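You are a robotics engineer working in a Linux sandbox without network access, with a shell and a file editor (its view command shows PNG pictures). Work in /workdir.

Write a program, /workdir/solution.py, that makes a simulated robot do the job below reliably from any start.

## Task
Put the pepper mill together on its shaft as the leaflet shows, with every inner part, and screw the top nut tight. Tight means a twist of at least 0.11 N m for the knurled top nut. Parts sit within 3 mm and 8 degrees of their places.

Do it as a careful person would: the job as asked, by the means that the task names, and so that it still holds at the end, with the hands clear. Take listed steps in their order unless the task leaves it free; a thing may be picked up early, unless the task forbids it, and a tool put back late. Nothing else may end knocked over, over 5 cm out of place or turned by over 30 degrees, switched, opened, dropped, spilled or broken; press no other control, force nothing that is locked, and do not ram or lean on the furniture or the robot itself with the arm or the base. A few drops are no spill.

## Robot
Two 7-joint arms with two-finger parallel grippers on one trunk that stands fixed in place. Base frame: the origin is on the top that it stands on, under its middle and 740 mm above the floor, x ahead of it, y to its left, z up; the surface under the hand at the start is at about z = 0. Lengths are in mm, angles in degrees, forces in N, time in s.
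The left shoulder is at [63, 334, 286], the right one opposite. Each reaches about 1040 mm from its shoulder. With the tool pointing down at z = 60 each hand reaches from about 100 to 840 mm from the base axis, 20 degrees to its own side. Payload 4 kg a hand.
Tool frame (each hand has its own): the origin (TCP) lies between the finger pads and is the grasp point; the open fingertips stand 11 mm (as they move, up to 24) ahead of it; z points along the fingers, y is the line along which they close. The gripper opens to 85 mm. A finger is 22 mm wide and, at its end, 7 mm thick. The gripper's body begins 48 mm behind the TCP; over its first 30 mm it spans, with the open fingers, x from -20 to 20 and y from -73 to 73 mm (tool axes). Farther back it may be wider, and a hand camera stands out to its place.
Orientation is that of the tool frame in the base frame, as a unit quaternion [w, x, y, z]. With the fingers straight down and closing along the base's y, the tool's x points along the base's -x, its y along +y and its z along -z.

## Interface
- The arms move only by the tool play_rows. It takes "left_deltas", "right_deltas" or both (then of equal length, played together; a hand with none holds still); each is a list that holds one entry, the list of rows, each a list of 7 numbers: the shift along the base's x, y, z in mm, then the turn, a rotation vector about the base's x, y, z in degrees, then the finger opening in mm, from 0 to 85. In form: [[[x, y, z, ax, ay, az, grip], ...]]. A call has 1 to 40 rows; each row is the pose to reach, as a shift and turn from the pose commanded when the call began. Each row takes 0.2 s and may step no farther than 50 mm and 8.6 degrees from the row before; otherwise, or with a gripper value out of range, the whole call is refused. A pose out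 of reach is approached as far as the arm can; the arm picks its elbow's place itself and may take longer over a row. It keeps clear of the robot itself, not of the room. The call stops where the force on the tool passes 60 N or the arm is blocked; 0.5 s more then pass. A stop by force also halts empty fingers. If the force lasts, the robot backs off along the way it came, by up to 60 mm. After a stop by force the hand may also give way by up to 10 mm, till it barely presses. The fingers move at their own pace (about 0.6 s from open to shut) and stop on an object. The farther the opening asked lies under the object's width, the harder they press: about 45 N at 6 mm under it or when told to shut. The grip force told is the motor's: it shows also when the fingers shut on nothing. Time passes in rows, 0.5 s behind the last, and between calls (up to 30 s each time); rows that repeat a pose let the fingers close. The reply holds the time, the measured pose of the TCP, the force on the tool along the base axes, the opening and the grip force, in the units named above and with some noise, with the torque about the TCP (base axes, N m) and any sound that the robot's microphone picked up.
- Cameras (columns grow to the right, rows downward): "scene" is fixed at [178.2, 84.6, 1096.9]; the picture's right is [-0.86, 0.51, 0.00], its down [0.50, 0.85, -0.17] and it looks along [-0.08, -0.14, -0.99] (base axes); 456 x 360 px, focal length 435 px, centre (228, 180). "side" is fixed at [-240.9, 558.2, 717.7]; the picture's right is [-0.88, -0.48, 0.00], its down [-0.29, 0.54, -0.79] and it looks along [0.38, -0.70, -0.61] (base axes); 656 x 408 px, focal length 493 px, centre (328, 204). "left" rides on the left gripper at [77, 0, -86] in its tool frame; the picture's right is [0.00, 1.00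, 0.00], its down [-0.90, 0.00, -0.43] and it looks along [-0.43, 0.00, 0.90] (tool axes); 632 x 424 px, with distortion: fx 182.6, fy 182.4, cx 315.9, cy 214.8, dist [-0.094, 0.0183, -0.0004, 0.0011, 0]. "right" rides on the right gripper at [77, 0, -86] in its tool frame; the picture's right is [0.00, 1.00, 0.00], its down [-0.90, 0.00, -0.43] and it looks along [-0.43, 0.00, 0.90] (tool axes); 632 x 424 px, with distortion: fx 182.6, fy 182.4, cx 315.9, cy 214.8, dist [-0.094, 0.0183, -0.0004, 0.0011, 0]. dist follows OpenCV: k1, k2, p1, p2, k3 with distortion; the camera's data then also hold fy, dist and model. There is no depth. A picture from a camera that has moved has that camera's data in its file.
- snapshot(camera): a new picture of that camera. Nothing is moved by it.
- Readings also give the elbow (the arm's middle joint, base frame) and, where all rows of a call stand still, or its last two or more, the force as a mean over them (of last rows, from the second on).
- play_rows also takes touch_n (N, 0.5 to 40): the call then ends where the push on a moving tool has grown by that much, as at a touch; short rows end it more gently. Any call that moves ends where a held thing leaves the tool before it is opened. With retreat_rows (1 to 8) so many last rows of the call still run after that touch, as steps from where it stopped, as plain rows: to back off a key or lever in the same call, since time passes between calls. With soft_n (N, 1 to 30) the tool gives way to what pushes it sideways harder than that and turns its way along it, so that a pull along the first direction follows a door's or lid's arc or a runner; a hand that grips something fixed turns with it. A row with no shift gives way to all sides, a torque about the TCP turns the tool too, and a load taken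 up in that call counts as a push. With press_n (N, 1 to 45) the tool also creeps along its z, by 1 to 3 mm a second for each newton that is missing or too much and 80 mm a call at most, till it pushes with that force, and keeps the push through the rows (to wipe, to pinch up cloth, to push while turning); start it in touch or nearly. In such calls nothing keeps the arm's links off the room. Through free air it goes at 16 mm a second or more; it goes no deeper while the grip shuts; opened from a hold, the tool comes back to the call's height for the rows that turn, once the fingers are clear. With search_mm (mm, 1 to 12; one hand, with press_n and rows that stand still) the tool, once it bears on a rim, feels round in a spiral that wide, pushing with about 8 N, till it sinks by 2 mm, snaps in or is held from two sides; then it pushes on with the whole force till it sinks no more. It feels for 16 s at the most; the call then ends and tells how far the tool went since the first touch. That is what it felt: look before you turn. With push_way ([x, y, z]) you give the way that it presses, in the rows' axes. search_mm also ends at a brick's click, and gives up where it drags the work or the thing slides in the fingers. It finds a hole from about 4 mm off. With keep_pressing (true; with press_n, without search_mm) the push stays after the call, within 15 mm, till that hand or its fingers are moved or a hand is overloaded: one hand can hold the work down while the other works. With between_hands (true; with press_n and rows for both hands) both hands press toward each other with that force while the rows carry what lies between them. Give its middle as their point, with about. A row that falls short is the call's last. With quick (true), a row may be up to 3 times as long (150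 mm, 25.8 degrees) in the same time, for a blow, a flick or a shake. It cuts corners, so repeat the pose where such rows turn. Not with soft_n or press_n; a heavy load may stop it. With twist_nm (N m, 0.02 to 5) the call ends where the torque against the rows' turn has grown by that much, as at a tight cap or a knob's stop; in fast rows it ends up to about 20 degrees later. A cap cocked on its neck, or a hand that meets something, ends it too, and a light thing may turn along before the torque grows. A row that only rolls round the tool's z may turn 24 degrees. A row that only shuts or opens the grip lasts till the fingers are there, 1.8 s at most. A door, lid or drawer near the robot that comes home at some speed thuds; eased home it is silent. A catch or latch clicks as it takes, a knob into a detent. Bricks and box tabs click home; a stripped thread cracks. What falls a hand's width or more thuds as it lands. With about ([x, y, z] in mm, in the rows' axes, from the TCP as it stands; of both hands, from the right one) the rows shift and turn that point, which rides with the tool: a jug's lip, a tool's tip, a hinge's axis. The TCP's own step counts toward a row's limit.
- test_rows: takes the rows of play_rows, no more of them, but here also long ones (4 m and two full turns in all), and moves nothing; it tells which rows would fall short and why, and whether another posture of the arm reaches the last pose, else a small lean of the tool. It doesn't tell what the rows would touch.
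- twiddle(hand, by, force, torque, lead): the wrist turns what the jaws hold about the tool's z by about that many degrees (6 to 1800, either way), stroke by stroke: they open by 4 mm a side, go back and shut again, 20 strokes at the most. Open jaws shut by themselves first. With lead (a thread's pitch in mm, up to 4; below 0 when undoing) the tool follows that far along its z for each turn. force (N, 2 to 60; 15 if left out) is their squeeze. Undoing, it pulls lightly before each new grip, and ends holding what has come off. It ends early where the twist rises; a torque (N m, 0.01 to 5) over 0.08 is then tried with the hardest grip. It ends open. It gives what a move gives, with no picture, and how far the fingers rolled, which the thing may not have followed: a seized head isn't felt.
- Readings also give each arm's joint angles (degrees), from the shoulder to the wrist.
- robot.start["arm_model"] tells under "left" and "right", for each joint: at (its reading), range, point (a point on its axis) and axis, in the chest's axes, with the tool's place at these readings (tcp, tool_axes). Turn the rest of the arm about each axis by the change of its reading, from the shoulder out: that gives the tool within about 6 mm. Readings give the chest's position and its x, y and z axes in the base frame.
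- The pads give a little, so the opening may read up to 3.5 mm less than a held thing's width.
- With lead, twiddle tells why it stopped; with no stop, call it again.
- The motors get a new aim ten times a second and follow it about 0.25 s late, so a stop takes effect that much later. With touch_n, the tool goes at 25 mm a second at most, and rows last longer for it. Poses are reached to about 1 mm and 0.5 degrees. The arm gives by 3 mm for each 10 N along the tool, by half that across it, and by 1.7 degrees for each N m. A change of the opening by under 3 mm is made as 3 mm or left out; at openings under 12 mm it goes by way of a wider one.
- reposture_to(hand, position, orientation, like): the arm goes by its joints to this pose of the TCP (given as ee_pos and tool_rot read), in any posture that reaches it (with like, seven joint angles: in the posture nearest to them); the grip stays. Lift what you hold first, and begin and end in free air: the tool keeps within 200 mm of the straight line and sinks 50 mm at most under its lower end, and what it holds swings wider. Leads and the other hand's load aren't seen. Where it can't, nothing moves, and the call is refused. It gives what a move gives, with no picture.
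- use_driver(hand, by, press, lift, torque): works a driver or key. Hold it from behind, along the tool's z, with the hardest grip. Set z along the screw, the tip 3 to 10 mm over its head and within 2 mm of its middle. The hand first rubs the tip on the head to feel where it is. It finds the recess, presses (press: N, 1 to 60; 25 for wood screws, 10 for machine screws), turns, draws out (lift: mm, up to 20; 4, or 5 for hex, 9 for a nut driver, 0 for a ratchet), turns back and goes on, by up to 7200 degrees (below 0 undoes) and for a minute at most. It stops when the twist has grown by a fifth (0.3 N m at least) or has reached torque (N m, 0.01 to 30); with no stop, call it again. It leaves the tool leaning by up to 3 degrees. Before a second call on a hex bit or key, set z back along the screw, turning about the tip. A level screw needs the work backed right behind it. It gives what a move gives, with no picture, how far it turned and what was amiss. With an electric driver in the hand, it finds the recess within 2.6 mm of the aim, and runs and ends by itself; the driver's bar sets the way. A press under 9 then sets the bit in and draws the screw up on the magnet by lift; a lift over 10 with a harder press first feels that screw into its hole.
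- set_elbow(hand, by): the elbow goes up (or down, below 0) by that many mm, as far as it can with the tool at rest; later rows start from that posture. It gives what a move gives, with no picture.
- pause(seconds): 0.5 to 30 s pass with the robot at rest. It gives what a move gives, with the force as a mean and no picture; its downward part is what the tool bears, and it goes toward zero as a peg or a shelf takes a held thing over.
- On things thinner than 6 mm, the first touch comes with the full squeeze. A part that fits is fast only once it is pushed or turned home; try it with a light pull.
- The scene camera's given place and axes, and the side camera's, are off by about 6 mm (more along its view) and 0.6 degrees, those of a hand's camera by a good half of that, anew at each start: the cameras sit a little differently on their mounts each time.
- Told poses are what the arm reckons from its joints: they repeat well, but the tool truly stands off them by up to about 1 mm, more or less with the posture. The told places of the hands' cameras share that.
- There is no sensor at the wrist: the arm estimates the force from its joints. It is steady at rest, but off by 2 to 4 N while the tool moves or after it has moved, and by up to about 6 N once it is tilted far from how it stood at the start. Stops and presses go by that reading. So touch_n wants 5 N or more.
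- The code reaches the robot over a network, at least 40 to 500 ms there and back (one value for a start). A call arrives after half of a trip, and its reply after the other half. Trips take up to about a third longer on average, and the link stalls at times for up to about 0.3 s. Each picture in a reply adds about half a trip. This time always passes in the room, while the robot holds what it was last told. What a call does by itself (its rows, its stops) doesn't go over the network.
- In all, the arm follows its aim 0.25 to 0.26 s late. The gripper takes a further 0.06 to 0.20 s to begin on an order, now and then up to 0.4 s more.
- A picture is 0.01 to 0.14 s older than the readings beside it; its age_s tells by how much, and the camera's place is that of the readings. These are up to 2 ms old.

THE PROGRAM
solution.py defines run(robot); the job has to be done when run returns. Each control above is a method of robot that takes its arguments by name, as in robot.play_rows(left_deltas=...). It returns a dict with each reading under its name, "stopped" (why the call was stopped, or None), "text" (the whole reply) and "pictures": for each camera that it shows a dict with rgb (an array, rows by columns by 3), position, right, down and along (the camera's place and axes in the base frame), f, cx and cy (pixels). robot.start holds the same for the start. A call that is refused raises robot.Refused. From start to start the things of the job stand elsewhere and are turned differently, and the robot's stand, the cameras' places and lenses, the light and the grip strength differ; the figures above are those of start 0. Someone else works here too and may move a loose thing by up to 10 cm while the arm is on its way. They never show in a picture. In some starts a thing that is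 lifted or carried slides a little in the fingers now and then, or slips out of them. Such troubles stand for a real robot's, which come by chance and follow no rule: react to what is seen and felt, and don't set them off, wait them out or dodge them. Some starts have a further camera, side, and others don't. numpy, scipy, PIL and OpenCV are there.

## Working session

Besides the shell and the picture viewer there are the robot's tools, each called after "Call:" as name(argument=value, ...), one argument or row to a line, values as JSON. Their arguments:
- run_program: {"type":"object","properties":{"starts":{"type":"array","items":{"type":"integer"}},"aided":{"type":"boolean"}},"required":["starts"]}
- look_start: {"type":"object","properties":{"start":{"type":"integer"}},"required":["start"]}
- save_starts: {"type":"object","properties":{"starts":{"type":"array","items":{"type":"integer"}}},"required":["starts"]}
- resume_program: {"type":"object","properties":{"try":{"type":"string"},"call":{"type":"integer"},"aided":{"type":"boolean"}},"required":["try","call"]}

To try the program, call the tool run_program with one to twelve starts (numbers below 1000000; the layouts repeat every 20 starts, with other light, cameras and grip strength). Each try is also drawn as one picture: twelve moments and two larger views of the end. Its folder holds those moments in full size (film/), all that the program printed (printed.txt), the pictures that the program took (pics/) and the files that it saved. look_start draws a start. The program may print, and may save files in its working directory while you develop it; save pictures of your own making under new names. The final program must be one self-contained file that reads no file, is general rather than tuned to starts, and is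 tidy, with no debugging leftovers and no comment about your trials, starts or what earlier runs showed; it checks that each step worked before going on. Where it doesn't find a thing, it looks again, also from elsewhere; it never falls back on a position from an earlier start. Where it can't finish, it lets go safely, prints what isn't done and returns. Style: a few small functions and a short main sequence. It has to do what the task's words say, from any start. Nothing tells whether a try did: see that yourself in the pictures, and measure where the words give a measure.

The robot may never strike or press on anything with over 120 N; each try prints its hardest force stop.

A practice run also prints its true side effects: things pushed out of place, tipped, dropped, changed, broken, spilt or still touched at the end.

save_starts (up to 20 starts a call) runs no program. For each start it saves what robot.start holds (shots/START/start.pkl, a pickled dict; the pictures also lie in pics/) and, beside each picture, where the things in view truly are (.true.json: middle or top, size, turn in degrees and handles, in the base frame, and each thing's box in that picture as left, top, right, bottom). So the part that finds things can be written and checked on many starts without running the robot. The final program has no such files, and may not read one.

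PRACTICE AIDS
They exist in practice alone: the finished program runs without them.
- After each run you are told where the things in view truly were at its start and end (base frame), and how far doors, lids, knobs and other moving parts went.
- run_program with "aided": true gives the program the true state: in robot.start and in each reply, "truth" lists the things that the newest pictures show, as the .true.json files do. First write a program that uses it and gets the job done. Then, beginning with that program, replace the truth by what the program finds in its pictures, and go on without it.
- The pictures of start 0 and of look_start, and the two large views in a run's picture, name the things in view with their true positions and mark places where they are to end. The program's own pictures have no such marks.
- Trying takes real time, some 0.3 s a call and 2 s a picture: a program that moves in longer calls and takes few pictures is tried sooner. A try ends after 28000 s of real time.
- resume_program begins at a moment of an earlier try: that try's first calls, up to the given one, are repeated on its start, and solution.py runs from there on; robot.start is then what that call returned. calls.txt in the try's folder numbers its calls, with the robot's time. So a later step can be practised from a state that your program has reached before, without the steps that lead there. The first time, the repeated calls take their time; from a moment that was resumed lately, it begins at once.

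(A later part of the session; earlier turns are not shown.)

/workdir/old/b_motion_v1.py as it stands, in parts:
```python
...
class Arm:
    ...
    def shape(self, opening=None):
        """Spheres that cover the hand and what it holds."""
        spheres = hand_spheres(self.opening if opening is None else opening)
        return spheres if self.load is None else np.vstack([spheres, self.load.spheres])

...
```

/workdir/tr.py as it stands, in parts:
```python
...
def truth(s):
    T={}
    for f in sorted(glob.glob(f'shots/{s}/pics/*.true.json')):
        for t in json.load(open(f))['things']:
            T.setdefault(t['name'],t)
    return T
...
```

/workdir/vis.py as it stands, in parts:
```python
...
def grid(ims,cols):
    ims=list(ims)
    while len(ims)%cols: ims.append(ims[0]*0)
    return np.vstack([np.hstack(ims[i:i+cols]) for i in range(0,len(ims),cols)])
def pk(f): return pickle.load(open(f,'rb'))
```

```bash
cd /workdir; cat x1.py; echo ------; cat x2.py; echo -----; cat mock.py
```

```text
# ---- experiment: all fits with the true state
def tool(arm): return Place(arm.tcp,arm.turn)
def update(arm,name=None):
    for p,t in snap(arm,name).items():
        if p is FOOT: arm.cell.set_mill(t['centre'])
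        elif p not in arm.cell.stack and not(arm.load and arm.load.part is p):
            if t['tilt']>10: raise Trouble(f'{p.name} is tilted {t}')
            if p in arm.cell.places and np.linalg.norm(arm.cell.places[p].origin[:2]-t['centre'][:2])>6: print('MOVED',p.name,arm.cell.places[p].origin,t['centre'],arm.cell.state['t'])
            arm.cell.places[p]=p.resting(t['centre'])
def pick(cell,grip):
    way,load,width=grip; arm=way.arm; part=load.part; was=cell.places[part].origin
    arm.go(way,width+16); update(arm,'hi_'+part.name)
    if np.linalg.norm(cell.places[part].origin-was)>6: raise Trouble('moved')
    arm.move(way.path[2],way.turn); arm.move(way.path[3],way.turn,hold=2); update(arm,'lo_'+part.name)
    d=cell.places[part].origin-was
    if np.linalg.norm(d)>6: arm.move(way.path[2],way.turn);arm.move(way.path[0],way.turn); raise Trouble('moved')
    arm.settle(way.path[4]+d,way.turn); arm.move(way.path[5]+d,way.turn,step=5,touch_n=10,hold=2)
    arm.move(opening=max(0,width-8),hold=4); print('   pick',part.name,arm.name,'lean',round(180-load.place.tilt),'width',arm.read('grip_width'),arm.read('grip_force'),'t',cell.state['t'])
    arm.load=load; snap(arm,'grip_'+part.name)
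    if part is not FOOT: del cell.places[part]
    else: cell.places.pop(FOOT)
    try:
        arm.move(way.path[2]+d,way.turn,hold=0); arm.move(way.path[0]+d,way.turn)
    except Trouble: notes(cell); print('   SLIP at',arm.tcp,cell.state['t']); raise
    snap(arm,'lift_'+part.name); show(cell,part)
    return arm
def shift(cell,part):
    grip,way=plan_shift(cell,part); arm=pick(cell,grip)
    arm.go(way); arm.move(way.path[3],way.turn); arm.reach(way.path[-1]-12*UP,way.turn,step=3,touch_n=6)
    print('   put',(tool(arm)@arm.load.place).origin); arm.load=None
    arm.move(opening=2*part.radius+12 if part is not FOOT else 25,hold=4); arm.move(way.path[0],way.turn); update(arm,'put_'+part.name); show(cell,part)
POKES=[(0,0)]+[(r*np.cos(a),r*np.sin(a)) for r,n in ((1.3,5),(2.5,8)) for a in np.linspace(0,2*np.pi,n,False)]
def fit(arm):
    cell=arm.cell; load=arm.load; part=load.part
    way=fitting_ways(arm,load,cell.mill,150 if part is NUT or part.square else 0)[0]; arm.go(way); R=way.turn
    over=lambda h,s=(0,0): cell.mill+[*s,h]-R.apply(load.place.origin)
    bottom=lambda:(tool(arm)@load.place).origin[2]
    arm.move(over(SHAFT_TOP+25),R,hold=2); update(arm,'over_'+part.name)
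    low=max(part.seat-8,114-R.apply(-load.place.origin)[2]); h=SHAFT_TOP+4
    for s in POKES:
        arm.settle(over(h,s),R); st=arm.reach(over(low,s),R,step=3,touch_n=6)
        print('   poke',np.round(s,1),'bottom %.1f'%bottom(),arm.read('wrist_force'),bool(st))
        if part.square and abs(bottom()-SQUARE_TOP)<4.5:
            snap(arm); show(cell,FOOT,part)
            for k in range(6):
                st=arm.reach(None,arm.turn*Rotation.from_euler('z',20,degrees=True),spin=3,press_n=7); notes(cell)
                print('   turn',k,'bottom %.1f'%bottom(),arm.read('wrist_force'),arm.read('ft_torque'),arm.read('joint angles')[6])
                if bottom()<SQUARE_TOP-6: break
            snap(arm); show(cell,FOOT,part); R=arm.turn
            st=arm.reach(np.r_[arm.tcp[:2],over(low)[2]],R,step=3,touch_n=6); print('   on','bottom %.1f'%bottom(),arm.read('wrist_force'),bool(st))
        if not st or bottom()<part.seat+4 or part is NUT: break
        h=bottom()+4
    snap(arm,'down_'+part.name); show(cell,FOOT,part)
    if part is NUT: return
    if st:
        arm.reach(hold=6,press_n=20); print('   pressed','bottom %.1f'%bottom(),arm.read('wrist_force')); notes(cell)
    arm.load=None; arm.move(opening=part.bands[0][0]+12,hold=4); cell.stack.append(part)
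    arm.move(np.r_[arm.tcp[:2],TRAVEL_Z],R); update(arm,'up_'+part.name); show(cell,FOOT,part)
def run(robot):
    cell=Cell(robot); cell.leaflet=true_leaflet(robot.start['truth'])
    for p,t in true_places(cell).items(): cell.places[p]=p.resting(t['centre'])
    for a in cell.arms: a.move(np.array([min(a.tcp[0],380),a.tcp[1],max(a.tcp[2],340)]))
    for a in sorted(cell.arms,key=lambda a:-a.side*a.tcp[1]): a.park()
    if not fitters(cell,cell.mill): shift(cell,FOOT)
    for part in PARTS[1:]:
        print(part.name)
        for attempt in range(5):
            try:
                g=grips(cell,part,cell.places[part],fitters(cell,cell.mill),part.bands[0])
                if not g or g[0].way.score>35: shift(cell,part); continue
                fit(pick(cell,g[0])); break
            except Trouble as e:
                print('   TROUBLE',e,cell.state['t']); notes(cell)
                for a in cell.arms:
                    if not a.parked:
                        if a.load: return
                        a.move(np.r_[a.tcp[:2],max(a.tcp[2],TRAVEL_Z)],opening=85,hold=5); snap(a,'lost_'+part.name); show(cell,part); update(a)
------
def run(robot):
    cell=Cell(robot); arm=cell.arms[0]
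    def st(tag):
        T=snap(arm)
        print(tag,'t',cell.state['t'],'tcp',arm.tcp,'j7',arm.read('joint angles')[6],
          *([T[FOOT]['centre'][:2],T[FOOT]['yaw'],T[FOOT]['tilt'],'nut',T[NUT]['yaw'],T[NUT]['foot_top_z'][0]] if NUT in T and FOOT in T else []))
    for tq in (0.25,0.25,0.3,0.3,0.4,0.4,0.6,1.0,2.0):
        cell.call('twiddle',hand=arm.name,by=120,force=15,lead=1,torque=tq); notes(cell); st(tq)
-----
import pickle,sys,time,numpy as np
exec(''.join(open(f).read() for f in 'src/a_head.py src/b_parts.py src/c_motion.py src/d_cell.py src/f_plans.py x_truth.py'.split()))
from tr import truth
class Robot:
    class Refused(Exception): pass
    def __init__(s,k): s.start=pickle.load(open(f'shots/{k}/start.pkl','rb'))
def cell_of(k):
    c=Cell(Robot(k)); T=list(truth(k).values()); c.state['truth']=T; c.leaflet=true_leaflet(T)
    for p,t in true_places(c).items(): c.places[p]=p.resting(t['centre'])
    for a in c.arms: c.state[a.name+'_joint angles']=a.rest
    return c
if __name__=='__main__':
  for k in map(int,sys.argv[1:]):
    c=cell_of(k); t0=time.time(); out=[]
    def shift(p):
        try:
            g,w=plan_shift(c,p); at=(Place(w.path[-1],w.turn)@g.load.place).origin
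            out.append(f"{p.name}:{g.way.arm.name[0]} lean {180-g.load.place.tilt:.0f} sc {g.way.score:.0f}->{at[:2].round()}"); c.places[p]=p.resting(at)
        except Trouble as e: out.append('!!!'+str(e))
    arms=fitters(c,c.mill)
    if not arms: shift(FOOT); arms=fitters(c,c.mill)
    for p in PARTS[1:]:
        if p not in c.places: continue
        g=grips(c,p,c.places[p],arms,p.bands[0])
        if not g or g[0].way.score>35: shift(p)
        c.stack.append(p); c.set_mill(c.mill)
    print(k,[a.name for a in arms],round(time.time()-t0),out)
```

```bash
cd /workdir; cat vis.py; echo ------; cat cal0.py; echo -----; cat exp2.py; echo ----; cat tr.py; ls runs; ls runs/010_start8 runs/018_start15 | head -120; ls runs/012_start15 | head -80
```

```text
import pickle,cv2,numpy as np,glob,json
def proj(p,X):
    X=np.atleast_2d(np.array(X,float))-p['position']
    x=X@p['right']/(X@p['along']); y=X@p['down']/(X@p['along'])
    if 'dist' in p:
        k1,k2,p1,p2,k3=p['dist']; r2=x*x+y*y; g=1+k1*r2+k2*r2*r2+k3*r2**3
        x,y=x*g+2*p1*x*y+p2*(r2+2*x*x), y*g+p1*(r2+2*y*y)+2*p2*x*y
    return np.c_[p['cx']+p['f']*x,p['cy']+p.get('fy',p['f'])*y]
def look(p,X,half,N=300):
    "virtual pinhole view aimed at X, z up in picture"
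    X=np.array(X,float); a=X-p['position']; a/=np.linalg.norm(a)
    r=np.cross(a,[0,0,1.]) if abs(a[2])<0.98 else np.array([0,-1.,0]); r=r-a*(r@a); r/=np.linalg.norm(r); d=np.cross(a,r)
    g=np.linspace(-half,half,N); U,V=np.meshgrid(g,g)
    uv=proj(p,X+U.reshape(-1,1)*r+V.reshape(-1,1)*d).astype(np.float32).reshape(N,N,2)
    return cv2.remap(np.ascontiguousarray(p['rgb'][:,:,::-1]),uv[...,0],uv[...,1],cv2.INTER_CUBIC)
def grid(ims,cols):
    ims=list(ims)
    while len(ims)%cols: ims.append(ims[0]*0)
    return np.vstack([np.hstack(ims[i:i+cols]) for i in range(0,len(ims),cols)])
def pk(f): return pickle.load(open(f,'rb'))
------
from scipy.optimize import least_squares
def proj(p,X):
    X=np.array(X,float)-p['position']
    x=X@p['right']/(X@p['along']); y=X@p['down']/(X@p['along'])
    if 'dist' in p:
        k1,k2,p1,p2,k3=p['dist']; r2=x*x+y*y; g=1+k1*r2+k2*r2*r2+k3*r2**3
        x,y=x*g+2*p1*x*y+p2*(r2+2*x*x), y*g+p1*(r2+2*y*y)+2*p2*x*y
    return np.stack([p['cx']+p['f']*x,p['cy']+p.get('fy',p['f'])*y],-1)
def rect(p,c,z,half,res):
    g=np.arange(-half,half+res/2,res); X,Y=np.meshgrid(c[0]+g,c[1]+g)
    uv=proj(p,np.stack([X,Y,0*X+z],-1)).astype(np.float32)
    return cv2.remap(p['rgb'].astype(np.float32),uv[...,0],uv[...,1],cv2.INTER_CUBIC)
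def circ(p,c,z,radii,reach=6,res=0.25):
    half=max(radii)+reach+2
    im=rect(p,c,z,half,res); im=np.sqrt(np.clip(im,0,None))
    gx=cv2.Sobel(im,cv2.CV_32F,1,0); gy=cv2.Sobel(im,cv2.CV_32F,0,1)
    a=np.linspace(0,2*np.pi,72,endpoint=False); n=int(reach/res); m=(im.shape[0]-1)/2; S=0
    for r in radii:
        for t in a:
            M=np.float32([[1,0,m-n+r/res*np.cos(t)],[0,1,m-n+r/res*np.sin(t)]])
            w=lambda g:cv2.warpAffine(g,M,(2*n+1,2*n+1),flags=cv2.INTER_LINEAR|cv2.WARP_INVERSE_MAP)
            S=S+np.sqrt(np.linalg.norm(w(gx)*np.cos(t)+w(gy)*np.sin(t),axis=2))
    j,i=np.unravel_index(S[1:-1,1:-1].argmax(),(2*n-1,2*n-1)); j+=1;i+=1
    sub=lambda a,b,c:(a-c)/(2*(a-2*b+c))
    return np.array([c[0]+(i-n+sub(*S[j,i-1:i+2]))*res,c[1]+(j-n+sub(*S[j-1:j+2,i]))*res,z]),S[j,i]/72/len(radii)
def corr(p,x):
    A=np.array([p['right'],p['down'],p['along']]); q=dict(p)
    q['position']=p['position']+x[:3]@A
    q['right'],q['down'],q['along']=Rot.from_rotvec(x[3:6],degrees=True).as_matrix().T@A
    return q
-----
import pickle
Load=namedtuple('Load','spheres')
SIZE={'foot':(27,18),'cone':(11,16),'ring':(16.5,18),'spring':(6.5,18),'body':(26,92),'collar':(25.5,10),'bush':(16,17),'disc':(15,9),'head':(26,40),'collet':(10.5,8),'nut':(10.5,18)}
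class Cell:
    def __init__(s,robot):
        s.robot=robot; s.state=dict(robot.start); s.pos={}; s.yaw={}
        for t in robot.start['truth']:
            n=t['name'].split()[-1]
            if n in SIZE: s.pos[n]=np.array([*t['centre'][:2],0.]); s.yaw[n]=t['yaw']
            if n=='leaflet':
                h=t['yaw']+90; s.leaflet=(t['centre'][0]-96*np.cos(np.radians(h)),t['centre'][1]-96*np.sin(np.radians(h)),h)
        s.arms=[Arm(s,'left'),Arm(s,'right')]
    def other(s,a): return s.arms[a is s.arms[0]]
    def call(s,name,**k):
        r=getattr(s.robot,name)(**k); s.state.update(r); s.reply=r
        extra=[l for l in r['text'].split('\n') if not l.startswith(('t:','left_','right_','chest','left joints','right joints','taken'))]
        if extra: print('      >>',name,[e.split('; the commanded')[0] for e in extra])
        return r['stopped']
    def obstacles(s,skip=None):
        o=list(POST)
        for n,p in s.pos.items():
            if n!=skip: o.append((p[0],p[1],SIZE[n][0],p[2],p[2]+SIZE[n][1]))
        if skip!='foot': o.append((*s.pos['foot'][:2],5,0,159))
        return o
    def truth(s,*names):
        for t in s.state['truth']:
            if t['name'].split()[-1] in names: print('      truth',t['name'],t['centre'],t['yaw'],t['tilt'],t['foot_top_z'])
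def picture(arm,name=None):
    arm.cell.call('snapshot',camera=arm.name); p=arm.cell.reply['pictures'][arm.name]
    if name:
        p['tcp']=arm.tcp;p['R']=arm.turn.as_matrix();p['w']=arm.read('grip_width');p['truth']=arm.cell.state['truth'];p['mount']=arm.mount
        pickle.dump(p,open(name+'.pkl','wb'))
    return corr(p,arm.mount)
CIRC={'foot':(18,[17.5,25.5]),'ring':(18,[12,16]),'collet':(8,[3.5,9.5]),'cone':(16,[8]),'collar':(10,[17,25]),'bush':(17,[4.5,16]),'disc':(9,[15]),'spring':(18,[4.7,6.5]),'body':(92,[13,16.5]),'head':(40,[4.5]),'nut':(11,[10.5])}
def calibrate(arm):
    c=arm.cell; c.other(arm).park(); obs=[]; names=['foot','ring','collet','cone','collar','bush','disc']
    for yaw,at in ((0,[260,-60,260]),(90,[160,-60,200]),(180,[160,60,260]),(270,[260,60,200]),(270,[200,-80,200])):
        q,ok=arm.chain.solve(np.array([at])*[1.,arm.side,1],attitude([yaw*arm.side]).as_matrix()); arm.travel(q[0]); c.call('pause',seconds=0.5)
        p=picture(arm)
        for k,n in enumerate(names):
            z,rs=CIRC[n]; uv=proj(p,c.pos[n]+z*UP)
            if 20<uv[0]<612 and 15<uv[1]<240:
                X,sc=circ(p,c.pos[n],z,rs,reach=7); obs.append((p,k,proj(p,X)))
    def res(x):
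        r=[(proj(corr(p,x),[*x[6+2*k:8+2*k],CIRC[names[k]][0]])-uv) for p,k,uv in obs]
        return np.r_[np.ravel(r)/0.2,x[:3]/3,x[3:6]/0.3]
    s=least_squares(res,np.r_[np.zeros(6),np.ravel([c.pos[n][:2] for n in names])],loss='soft_l1')
    arm.mount=s.x[:6]; print('mount',arm.name,s.x[:6].round(3),len(obs),np.median(abs(s.fun))*.2)
Rot=Rotation; np.set_printoptions(suppress=True,precision=2)
----
import json,glob,pickle
def truth(s):
    T={}
    for f in sorted(glob.glob(f'shots/{s}/pics/*.true.json')):
        for t in json.load(open(f))['things']:
            T.setdefault(t['name'],t)
    return T
if __name__=='__main__':
  for s in range(20):
    d=pickle.load(open(f'shots/{s}/start.pkl','rb'))
    print('---',s,d['left_ee_pos'],d['right_ee_pos'],d['chest position'],list(d['pictures']), d['arm_model']['left']['point'][1])
    for n,t in truth(s).items():
        print('   ',n,t['centre'],t['size'],t['yaw'],t['tilt'],{k:v for k,v in t.items() if k not in('name','centre','size','yaw','tilt','box','foot_top_z')})
002_start1
003_start1
004_start18
005_start18
006_start18
007_start12
008_start12
009_start18
010_start14
010_start16
010_start3
010_start8
011_start15
011_start7
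012_start13
012_start15
012_start19
012_start7
013_start15
014_start15
015_start15
016_start15
017_start15
018_start12
018_start15
runs/010_start8:
axis0.pkl
axis1.pkl
calls.txt
film
film.png
hi_body.pkl
hi_bush.pkl
hi_collar.pkl
hi_collet.pkl
hi_cone.pkl
hi_disc.pkl
hi_foot.pkl
hi_head.pkl
hi_nut.pkl
hi_ring.pkl
hi_spring.pkl
lo_body.pkl
lo_bush.pkl
lo_collar.pkl
lo_collet.pkl
lo_cone.pkl
lo_disc.pkl
lo_foot.pkl
lo_head.pkl
lo_nut.pkl
lo_ring.pkl
lo_spring.pkl
parked_scene.pkl
pics
printed.txt
solution.py
start_left.pkl
start_right.pkl
start_scene.pkl
start_side.pkl
sv_left0.pkl
sv_left1.pkl
sv_left2.pkl
sv_left3.pkl
sv_left4.pkl
sv_left5.pkl
sv_right0.pkl
sv_right1.pkl
sv_right2.pkl
sv_right3.pkl
sv_right4.pkl
sv_right5.pkl

runs/018_start15:
0029_hi_top-nut.pkl
0033_lo_top-nut.pkl
0044_grip_top-nut.pkl
0048_lift_top-nut.pkl
0069_view0_top-nut.pkl
0072_view30_top-nut.pkl
0075_view55_top-nut.pkl
0112_hi_collet.pkl
0117_lo_collet.pkl
0125_grip_collet.pkl
0129_lift_collet.pkl
0150_view0_collet.pkl
0153_view30_collet.pkl
0155_view55_collet.pkl
0207_hi_head.pkl
0211_lo_head.pkl
0222_grip_head.pkl
0226_lift_head.pkl
0250_view0_head.pkl
0253_view30_head.pkl
0256_view55_head.pkl
0299_hi_drive-disc.pkl
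0303_lo_drive-disc.pkl
0309_grip_drive-disc.pkl
0314_lift_drive-disc.pkl
0339_view0_drive-disc.pkl
0342_view30_drive-disc.pkl
0345_view55_drive-disc.pkl
0382_hi_guide-bush.pkl
0386_lo_guide-bush.pkl
0397_grip_guide-bush.pkl
0401_lift_guide-bush.pkl
0426_view0_guide-bush.pkl
0429_view30_guide-bush.pkl
0431_view55_guide-bush.pkl
0467_hi_collar.pkl
0471_lo_collar.pkl
0478_lost_collar.pkl
0481_hi_collar.pkl
0485_lo_collar.pkl
0496_grip_collar.pkl
0500_lift_collar.pkl
0527_view0_collar.pkl
0530_view30_collar.pkl
0533_view55_collar.pkl
0571_hi_body.pkl
0575_lo_body.pkl
0586_grip_body.pkl
0589_lift_body.pkl
0610_view0_body.pkl
0613_view30_body.pkl
0615_view55_body.pkl
0651_hi_spring.pkl
0655_lo_spring.pkl
0666_grip_spring.pkl
0670_lift_spring.pkl
0694_view0_spring.pkl
0696_view30_spring.pkl
0699_view55_spring.pkl
0735_hi_grinding-ring.pkl
0739_lo_grinding-ring.pkl
0745_grip_grinding-ring.pkl
0749_lift_grinding-ring.pkl
0772_view0_grinding-ring.pkl
0775_view30_grinding-ring.pkl
0778_view55_grinding-ring.pkl
0813_hi_grinding-cone.pkl
0817_lo_grinding-cone.pkl
0828_grip_grinding-cone.pkl
0831_lift_grinding-cone.pkl
0025_hi_grinding-cone.pkl
0029_lo_grinding-cone.pkl
0038_grip_grinding-cone.pkl
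0042_lift_grinding-cone.pkl
0046_over_grinding-cone.pkl
0068_down_grinding-cone.pkl
0073_up_grinding-cone.pkl
0077_hi_grinding-ring.pkl
0081_lo_grinding-ring.pkl
0092_grip_grinding-ring.pkl
0095_lift_grinding-ring.pkl
0101_over_grinding-ring.pkl
0112_down_grinding-ring.pkl
0117_up_grinding-ring.pkl
0122_hi_spring.pkl
0126_lo_spring.pkl
0136_grip_spring.pkl
0140_lift_spring.pkl
0144_over_spring.pkl
0157_down_spring.pkl
0161_up_spring.pkl
0164_hi_body.pkl
0168_lo_body.pkl
0174_lost_body.pkl
0177_hi_body.pkl
0181_lo_body.pkl
0187_grip_body.pkl
0191_lift_body.pkl
0195_over_body.pkl
0213_down_body.pkl
0220_up_body.pkl
0240_hi_collar.pkl
0244_lo_collar.pkl
0250_grip_collar.pkl
0254_lift_collar.pkl
0270_put_collar.pkl
0273_hi_collar.pkl
0278_lo_collar.pkl
0288_grip_collar.pkl
0292_lift_collar.pkl
0296_over_collar.pkl
0309_down_collar.pkl
0316_up_collar.pkl
0320_hi_guide-bush.pkl
0323_lo_guide-bush.pkl
0331_grip_guide-bush.pkl
0335_lift_guide-bush.pkl
0340_over_guide-bush.pkl
0375_down_guide-bush.pkl
0382_up_guide-bush.pkl
0389_hi_drive-disc.pkl
0393_lo_drive-disc.pkl
0404_grip_drive-disc.pkl
0408_lift_drive-disc.pkl
0427_put_drive-disc.pkl
0429_hi_drive-disc.pkl
0434_lo_drive-disc.pkl
0445_grip_drive-disc.pkl
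0449_lift_drive-disc.pkl
0452_over_drive-disc.pkl
0478_down_drive-disc.pkl
0485_up_drive-disc.pkl
0489_hi_head.pkl
0493_lo_head.pkl
0504_grip_head.pkl
0508_lift_head.pkl
0513_over_head.pkl
0523_down_head.pkl
0530_up_head.pkl
0537_hi_collet.pkl
0541_lo_collet.pkl
0552_grip_collet.pkl
0556_lift_collet.pkl
0579_put_collet.pkl
0581_hi_collet.pkl
0585_lo_collet.pkl
0596_grip_collet.pkl
0600_lift_collet.pkl
0604_over_collet.pkl
0612_down_collet.pkl
```

```bash
cd /workdir; python3 -c "
from vis import *
ims=[pk(f'runs/010_start8/sv_left{i}.pkl')['rgb'][:,:,::-1] for i in range(6)]
cv2.imwrite('v/a.png',grid(ims,2))
ims=[pk(f'runs/012_start15/'+f)['rgb'][:,:,::-1] for f in ['0320_hi_guide-bush.pkl','0323_lo_guide-bush.pkl','0331_grip_guide-bush.pkl','0340_over_guide-bush.pkl','0375_down_guide-bush.pkl','0382_up_guide-bush.pkl']]
cv2.imwrite('v/b.png',grid(ims,2))
"
```

```text
(no output)
```

View /workdir/v/a.png

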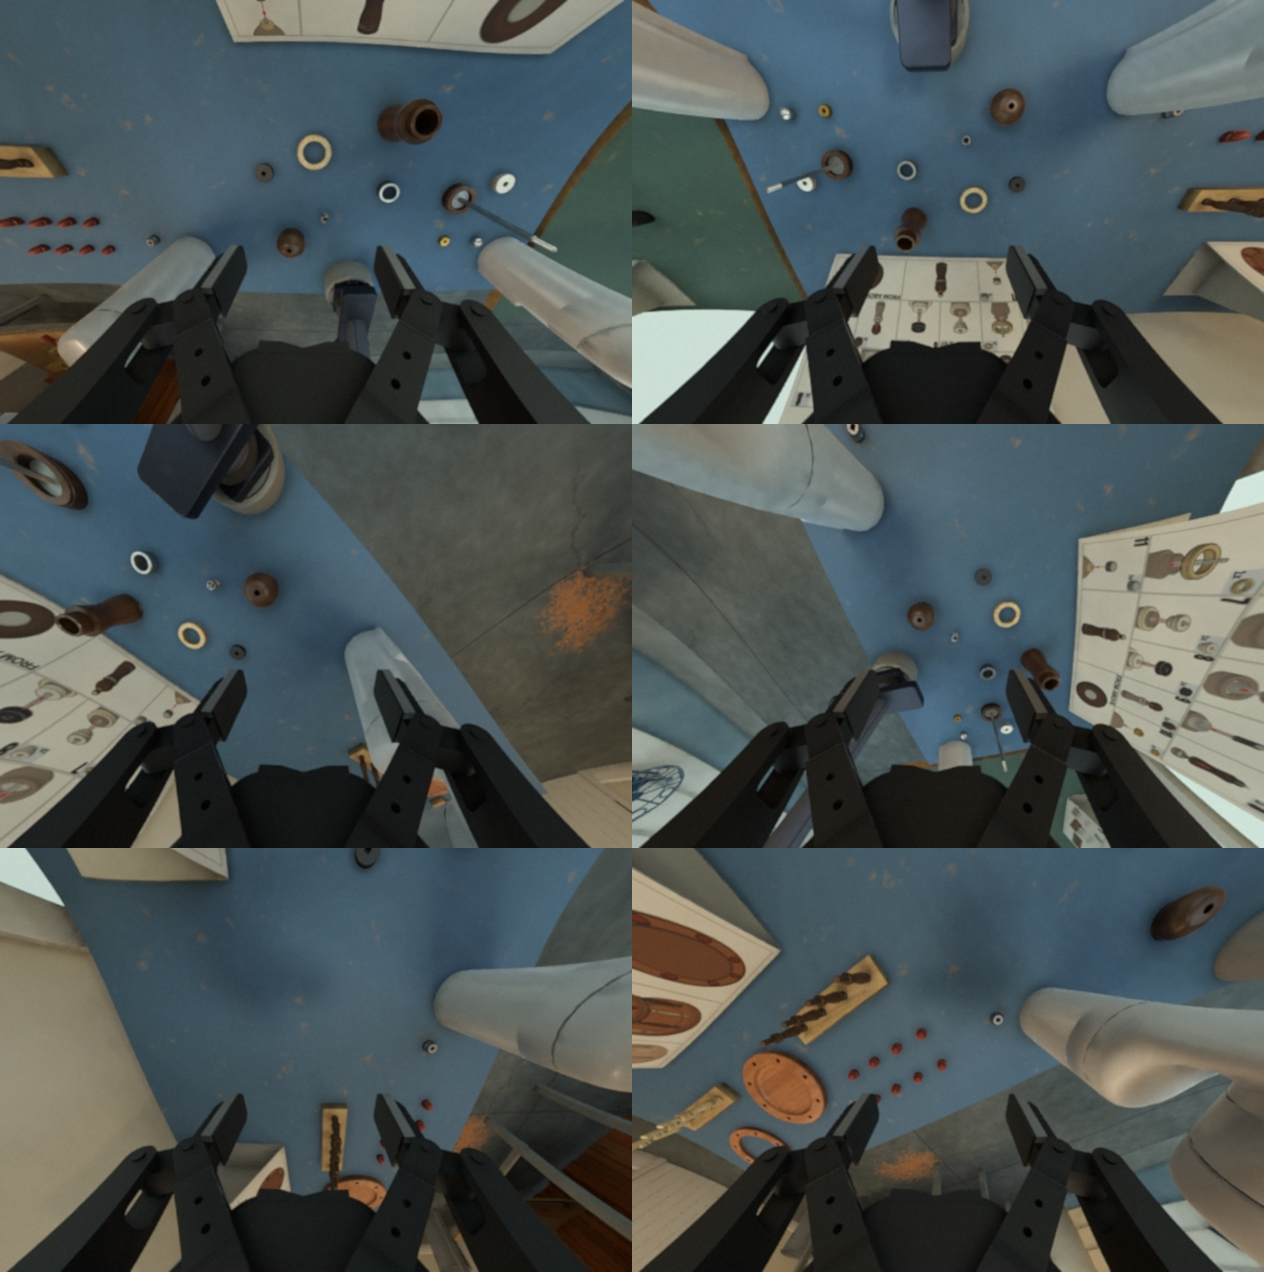

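View /workdir/v/b.png

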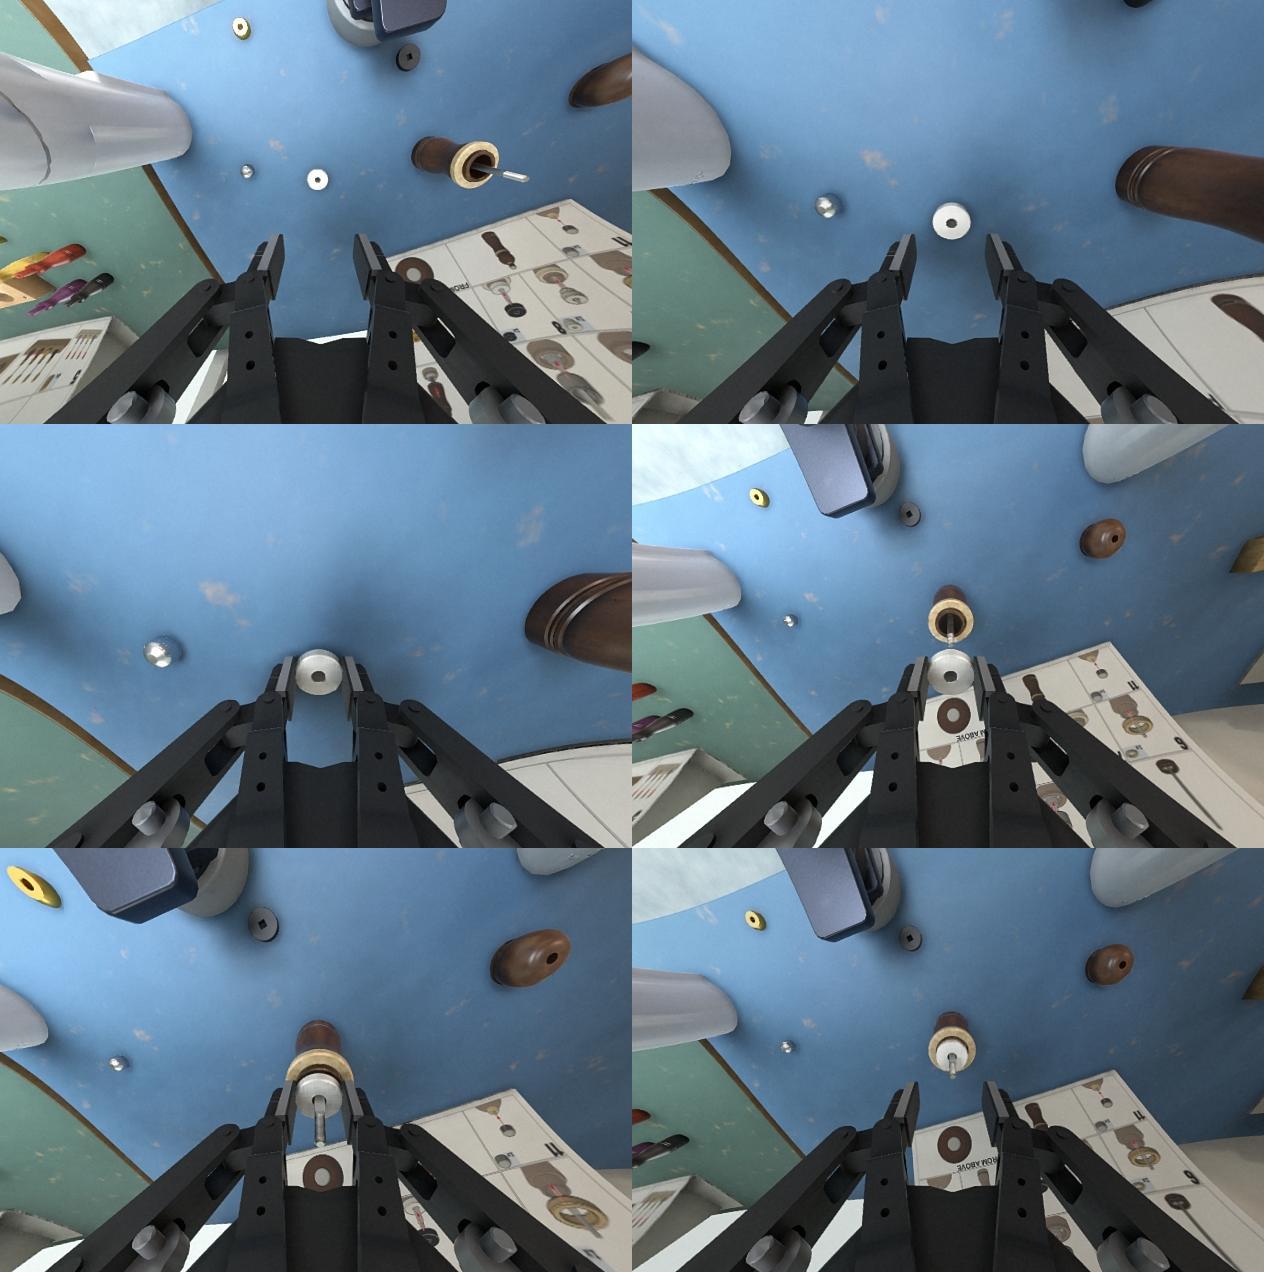

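```bash
cd /workdir; python3 -c "
from vis import *
from tr import truth
ims=[cv2.resize(pk(f'shots/{i}/start.pkl')['pictures']['scene']['rgb'][:,:,::-1],None,fx=.7,fy=.7,interpolation=cv2.INTER_AREA) for i in range(20)]
cv2.imwrite('v/a.png',grid(ims,5))
names='foot cone ring spring body collar bush disc head collet nut'.split()
for s in range(20):
    T=[t for t in truth(s).values() if t['name'].split()[-1] in names and abs(t['centre'][1])<480]
    g=min(np.hypot(*(np.subtract(a['centre'],b['centre'])[:2]))-a['size'][0]/2-b['size'][0]/2 for a in T for b in T if a is not b)
    L=truth(s).get('leaflet'); p=pk(f'shots/{s}/start.pkl')['pictures']['scene']
    print(s,len(T),round(g),L and (L['centre'][:2],L['yaw']),p['position'].round(),p['rgb'].shape[:2],round(p['f']))
"
```

```text
0 10 45 ([459.0, -81.0], -84.0) [ 178.   85. 1097.] (360, 456) 435
1 11 36 ([485.0, 58.0], -88.0) [ -32.   -4. 1038.] (360, 456) 494
2 11 22 ([451.0, 15.0], -79.0) [ -70.   47. 1002.] (360, 456) 349
3 11 39 ([486.0, -48.0], -97.0) [-125.  -17. 1203.] (360, 456) 468
4 11 32 ([467.0, -62.0], -90.0) [ -94. -226. 1166.] (360, 456) 464
5 11 36 ([487.0, 18.0], -99.0) [-260.  188. 1078.] (360, 456) 412
6 10 50 ([468.0, 34.0], -96.0) [ -78. -102.  991.] (360, 456) 363
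7 11 36 ([488.0, -80.0], -86.0) [-118.  132.  997.] (360, 456) 368
8 11 34 ([500.0, -37.0], -91.0) [ -57.  -41. 1155.] (360, 456) 494
9 11 24 ([497.0, 45.0], -90.0) [ -64.   19. 1098.] (360, 456) 494
10 11 27 ([494.0, -43.0], -86.0) [-214. -230. 1302.] (360, 456) 494
11 10 33 ([408.0, 32.0], -87.0) [ 192. -128. 1114.] (360, 456) 344
12 11 30 ([484.0, -28.0], -93.0) [-21. 251. 984.] (360, 456) 356
13 11 38 ([517.0, 12.0], -93.0) [ -46.   24. 1043.] (360, 456) 394
14 11 43 ([508.0, 65.0], -98.0) [ -97.  -86. 1163.] (360, 456) 494
15 11 23 ([480.0, 141.0], -84.0) [   0. -251. 1002.] (360, 456) 416
16 10 35 None [ 316.   63. 1079.] (360, 456) 436
17 11 29 ([501.0, -28.0], -80.0) [-71. 108. 994.] (360, 456) 328
18 11 38 ([476.0, -109.0], -78.0) [-121.   94. 1035.] (360, 456) 439
19 11 38 ([501.0, -52.0], -93.0) [ 260. -158. 1127.] (360, 456) 472
```

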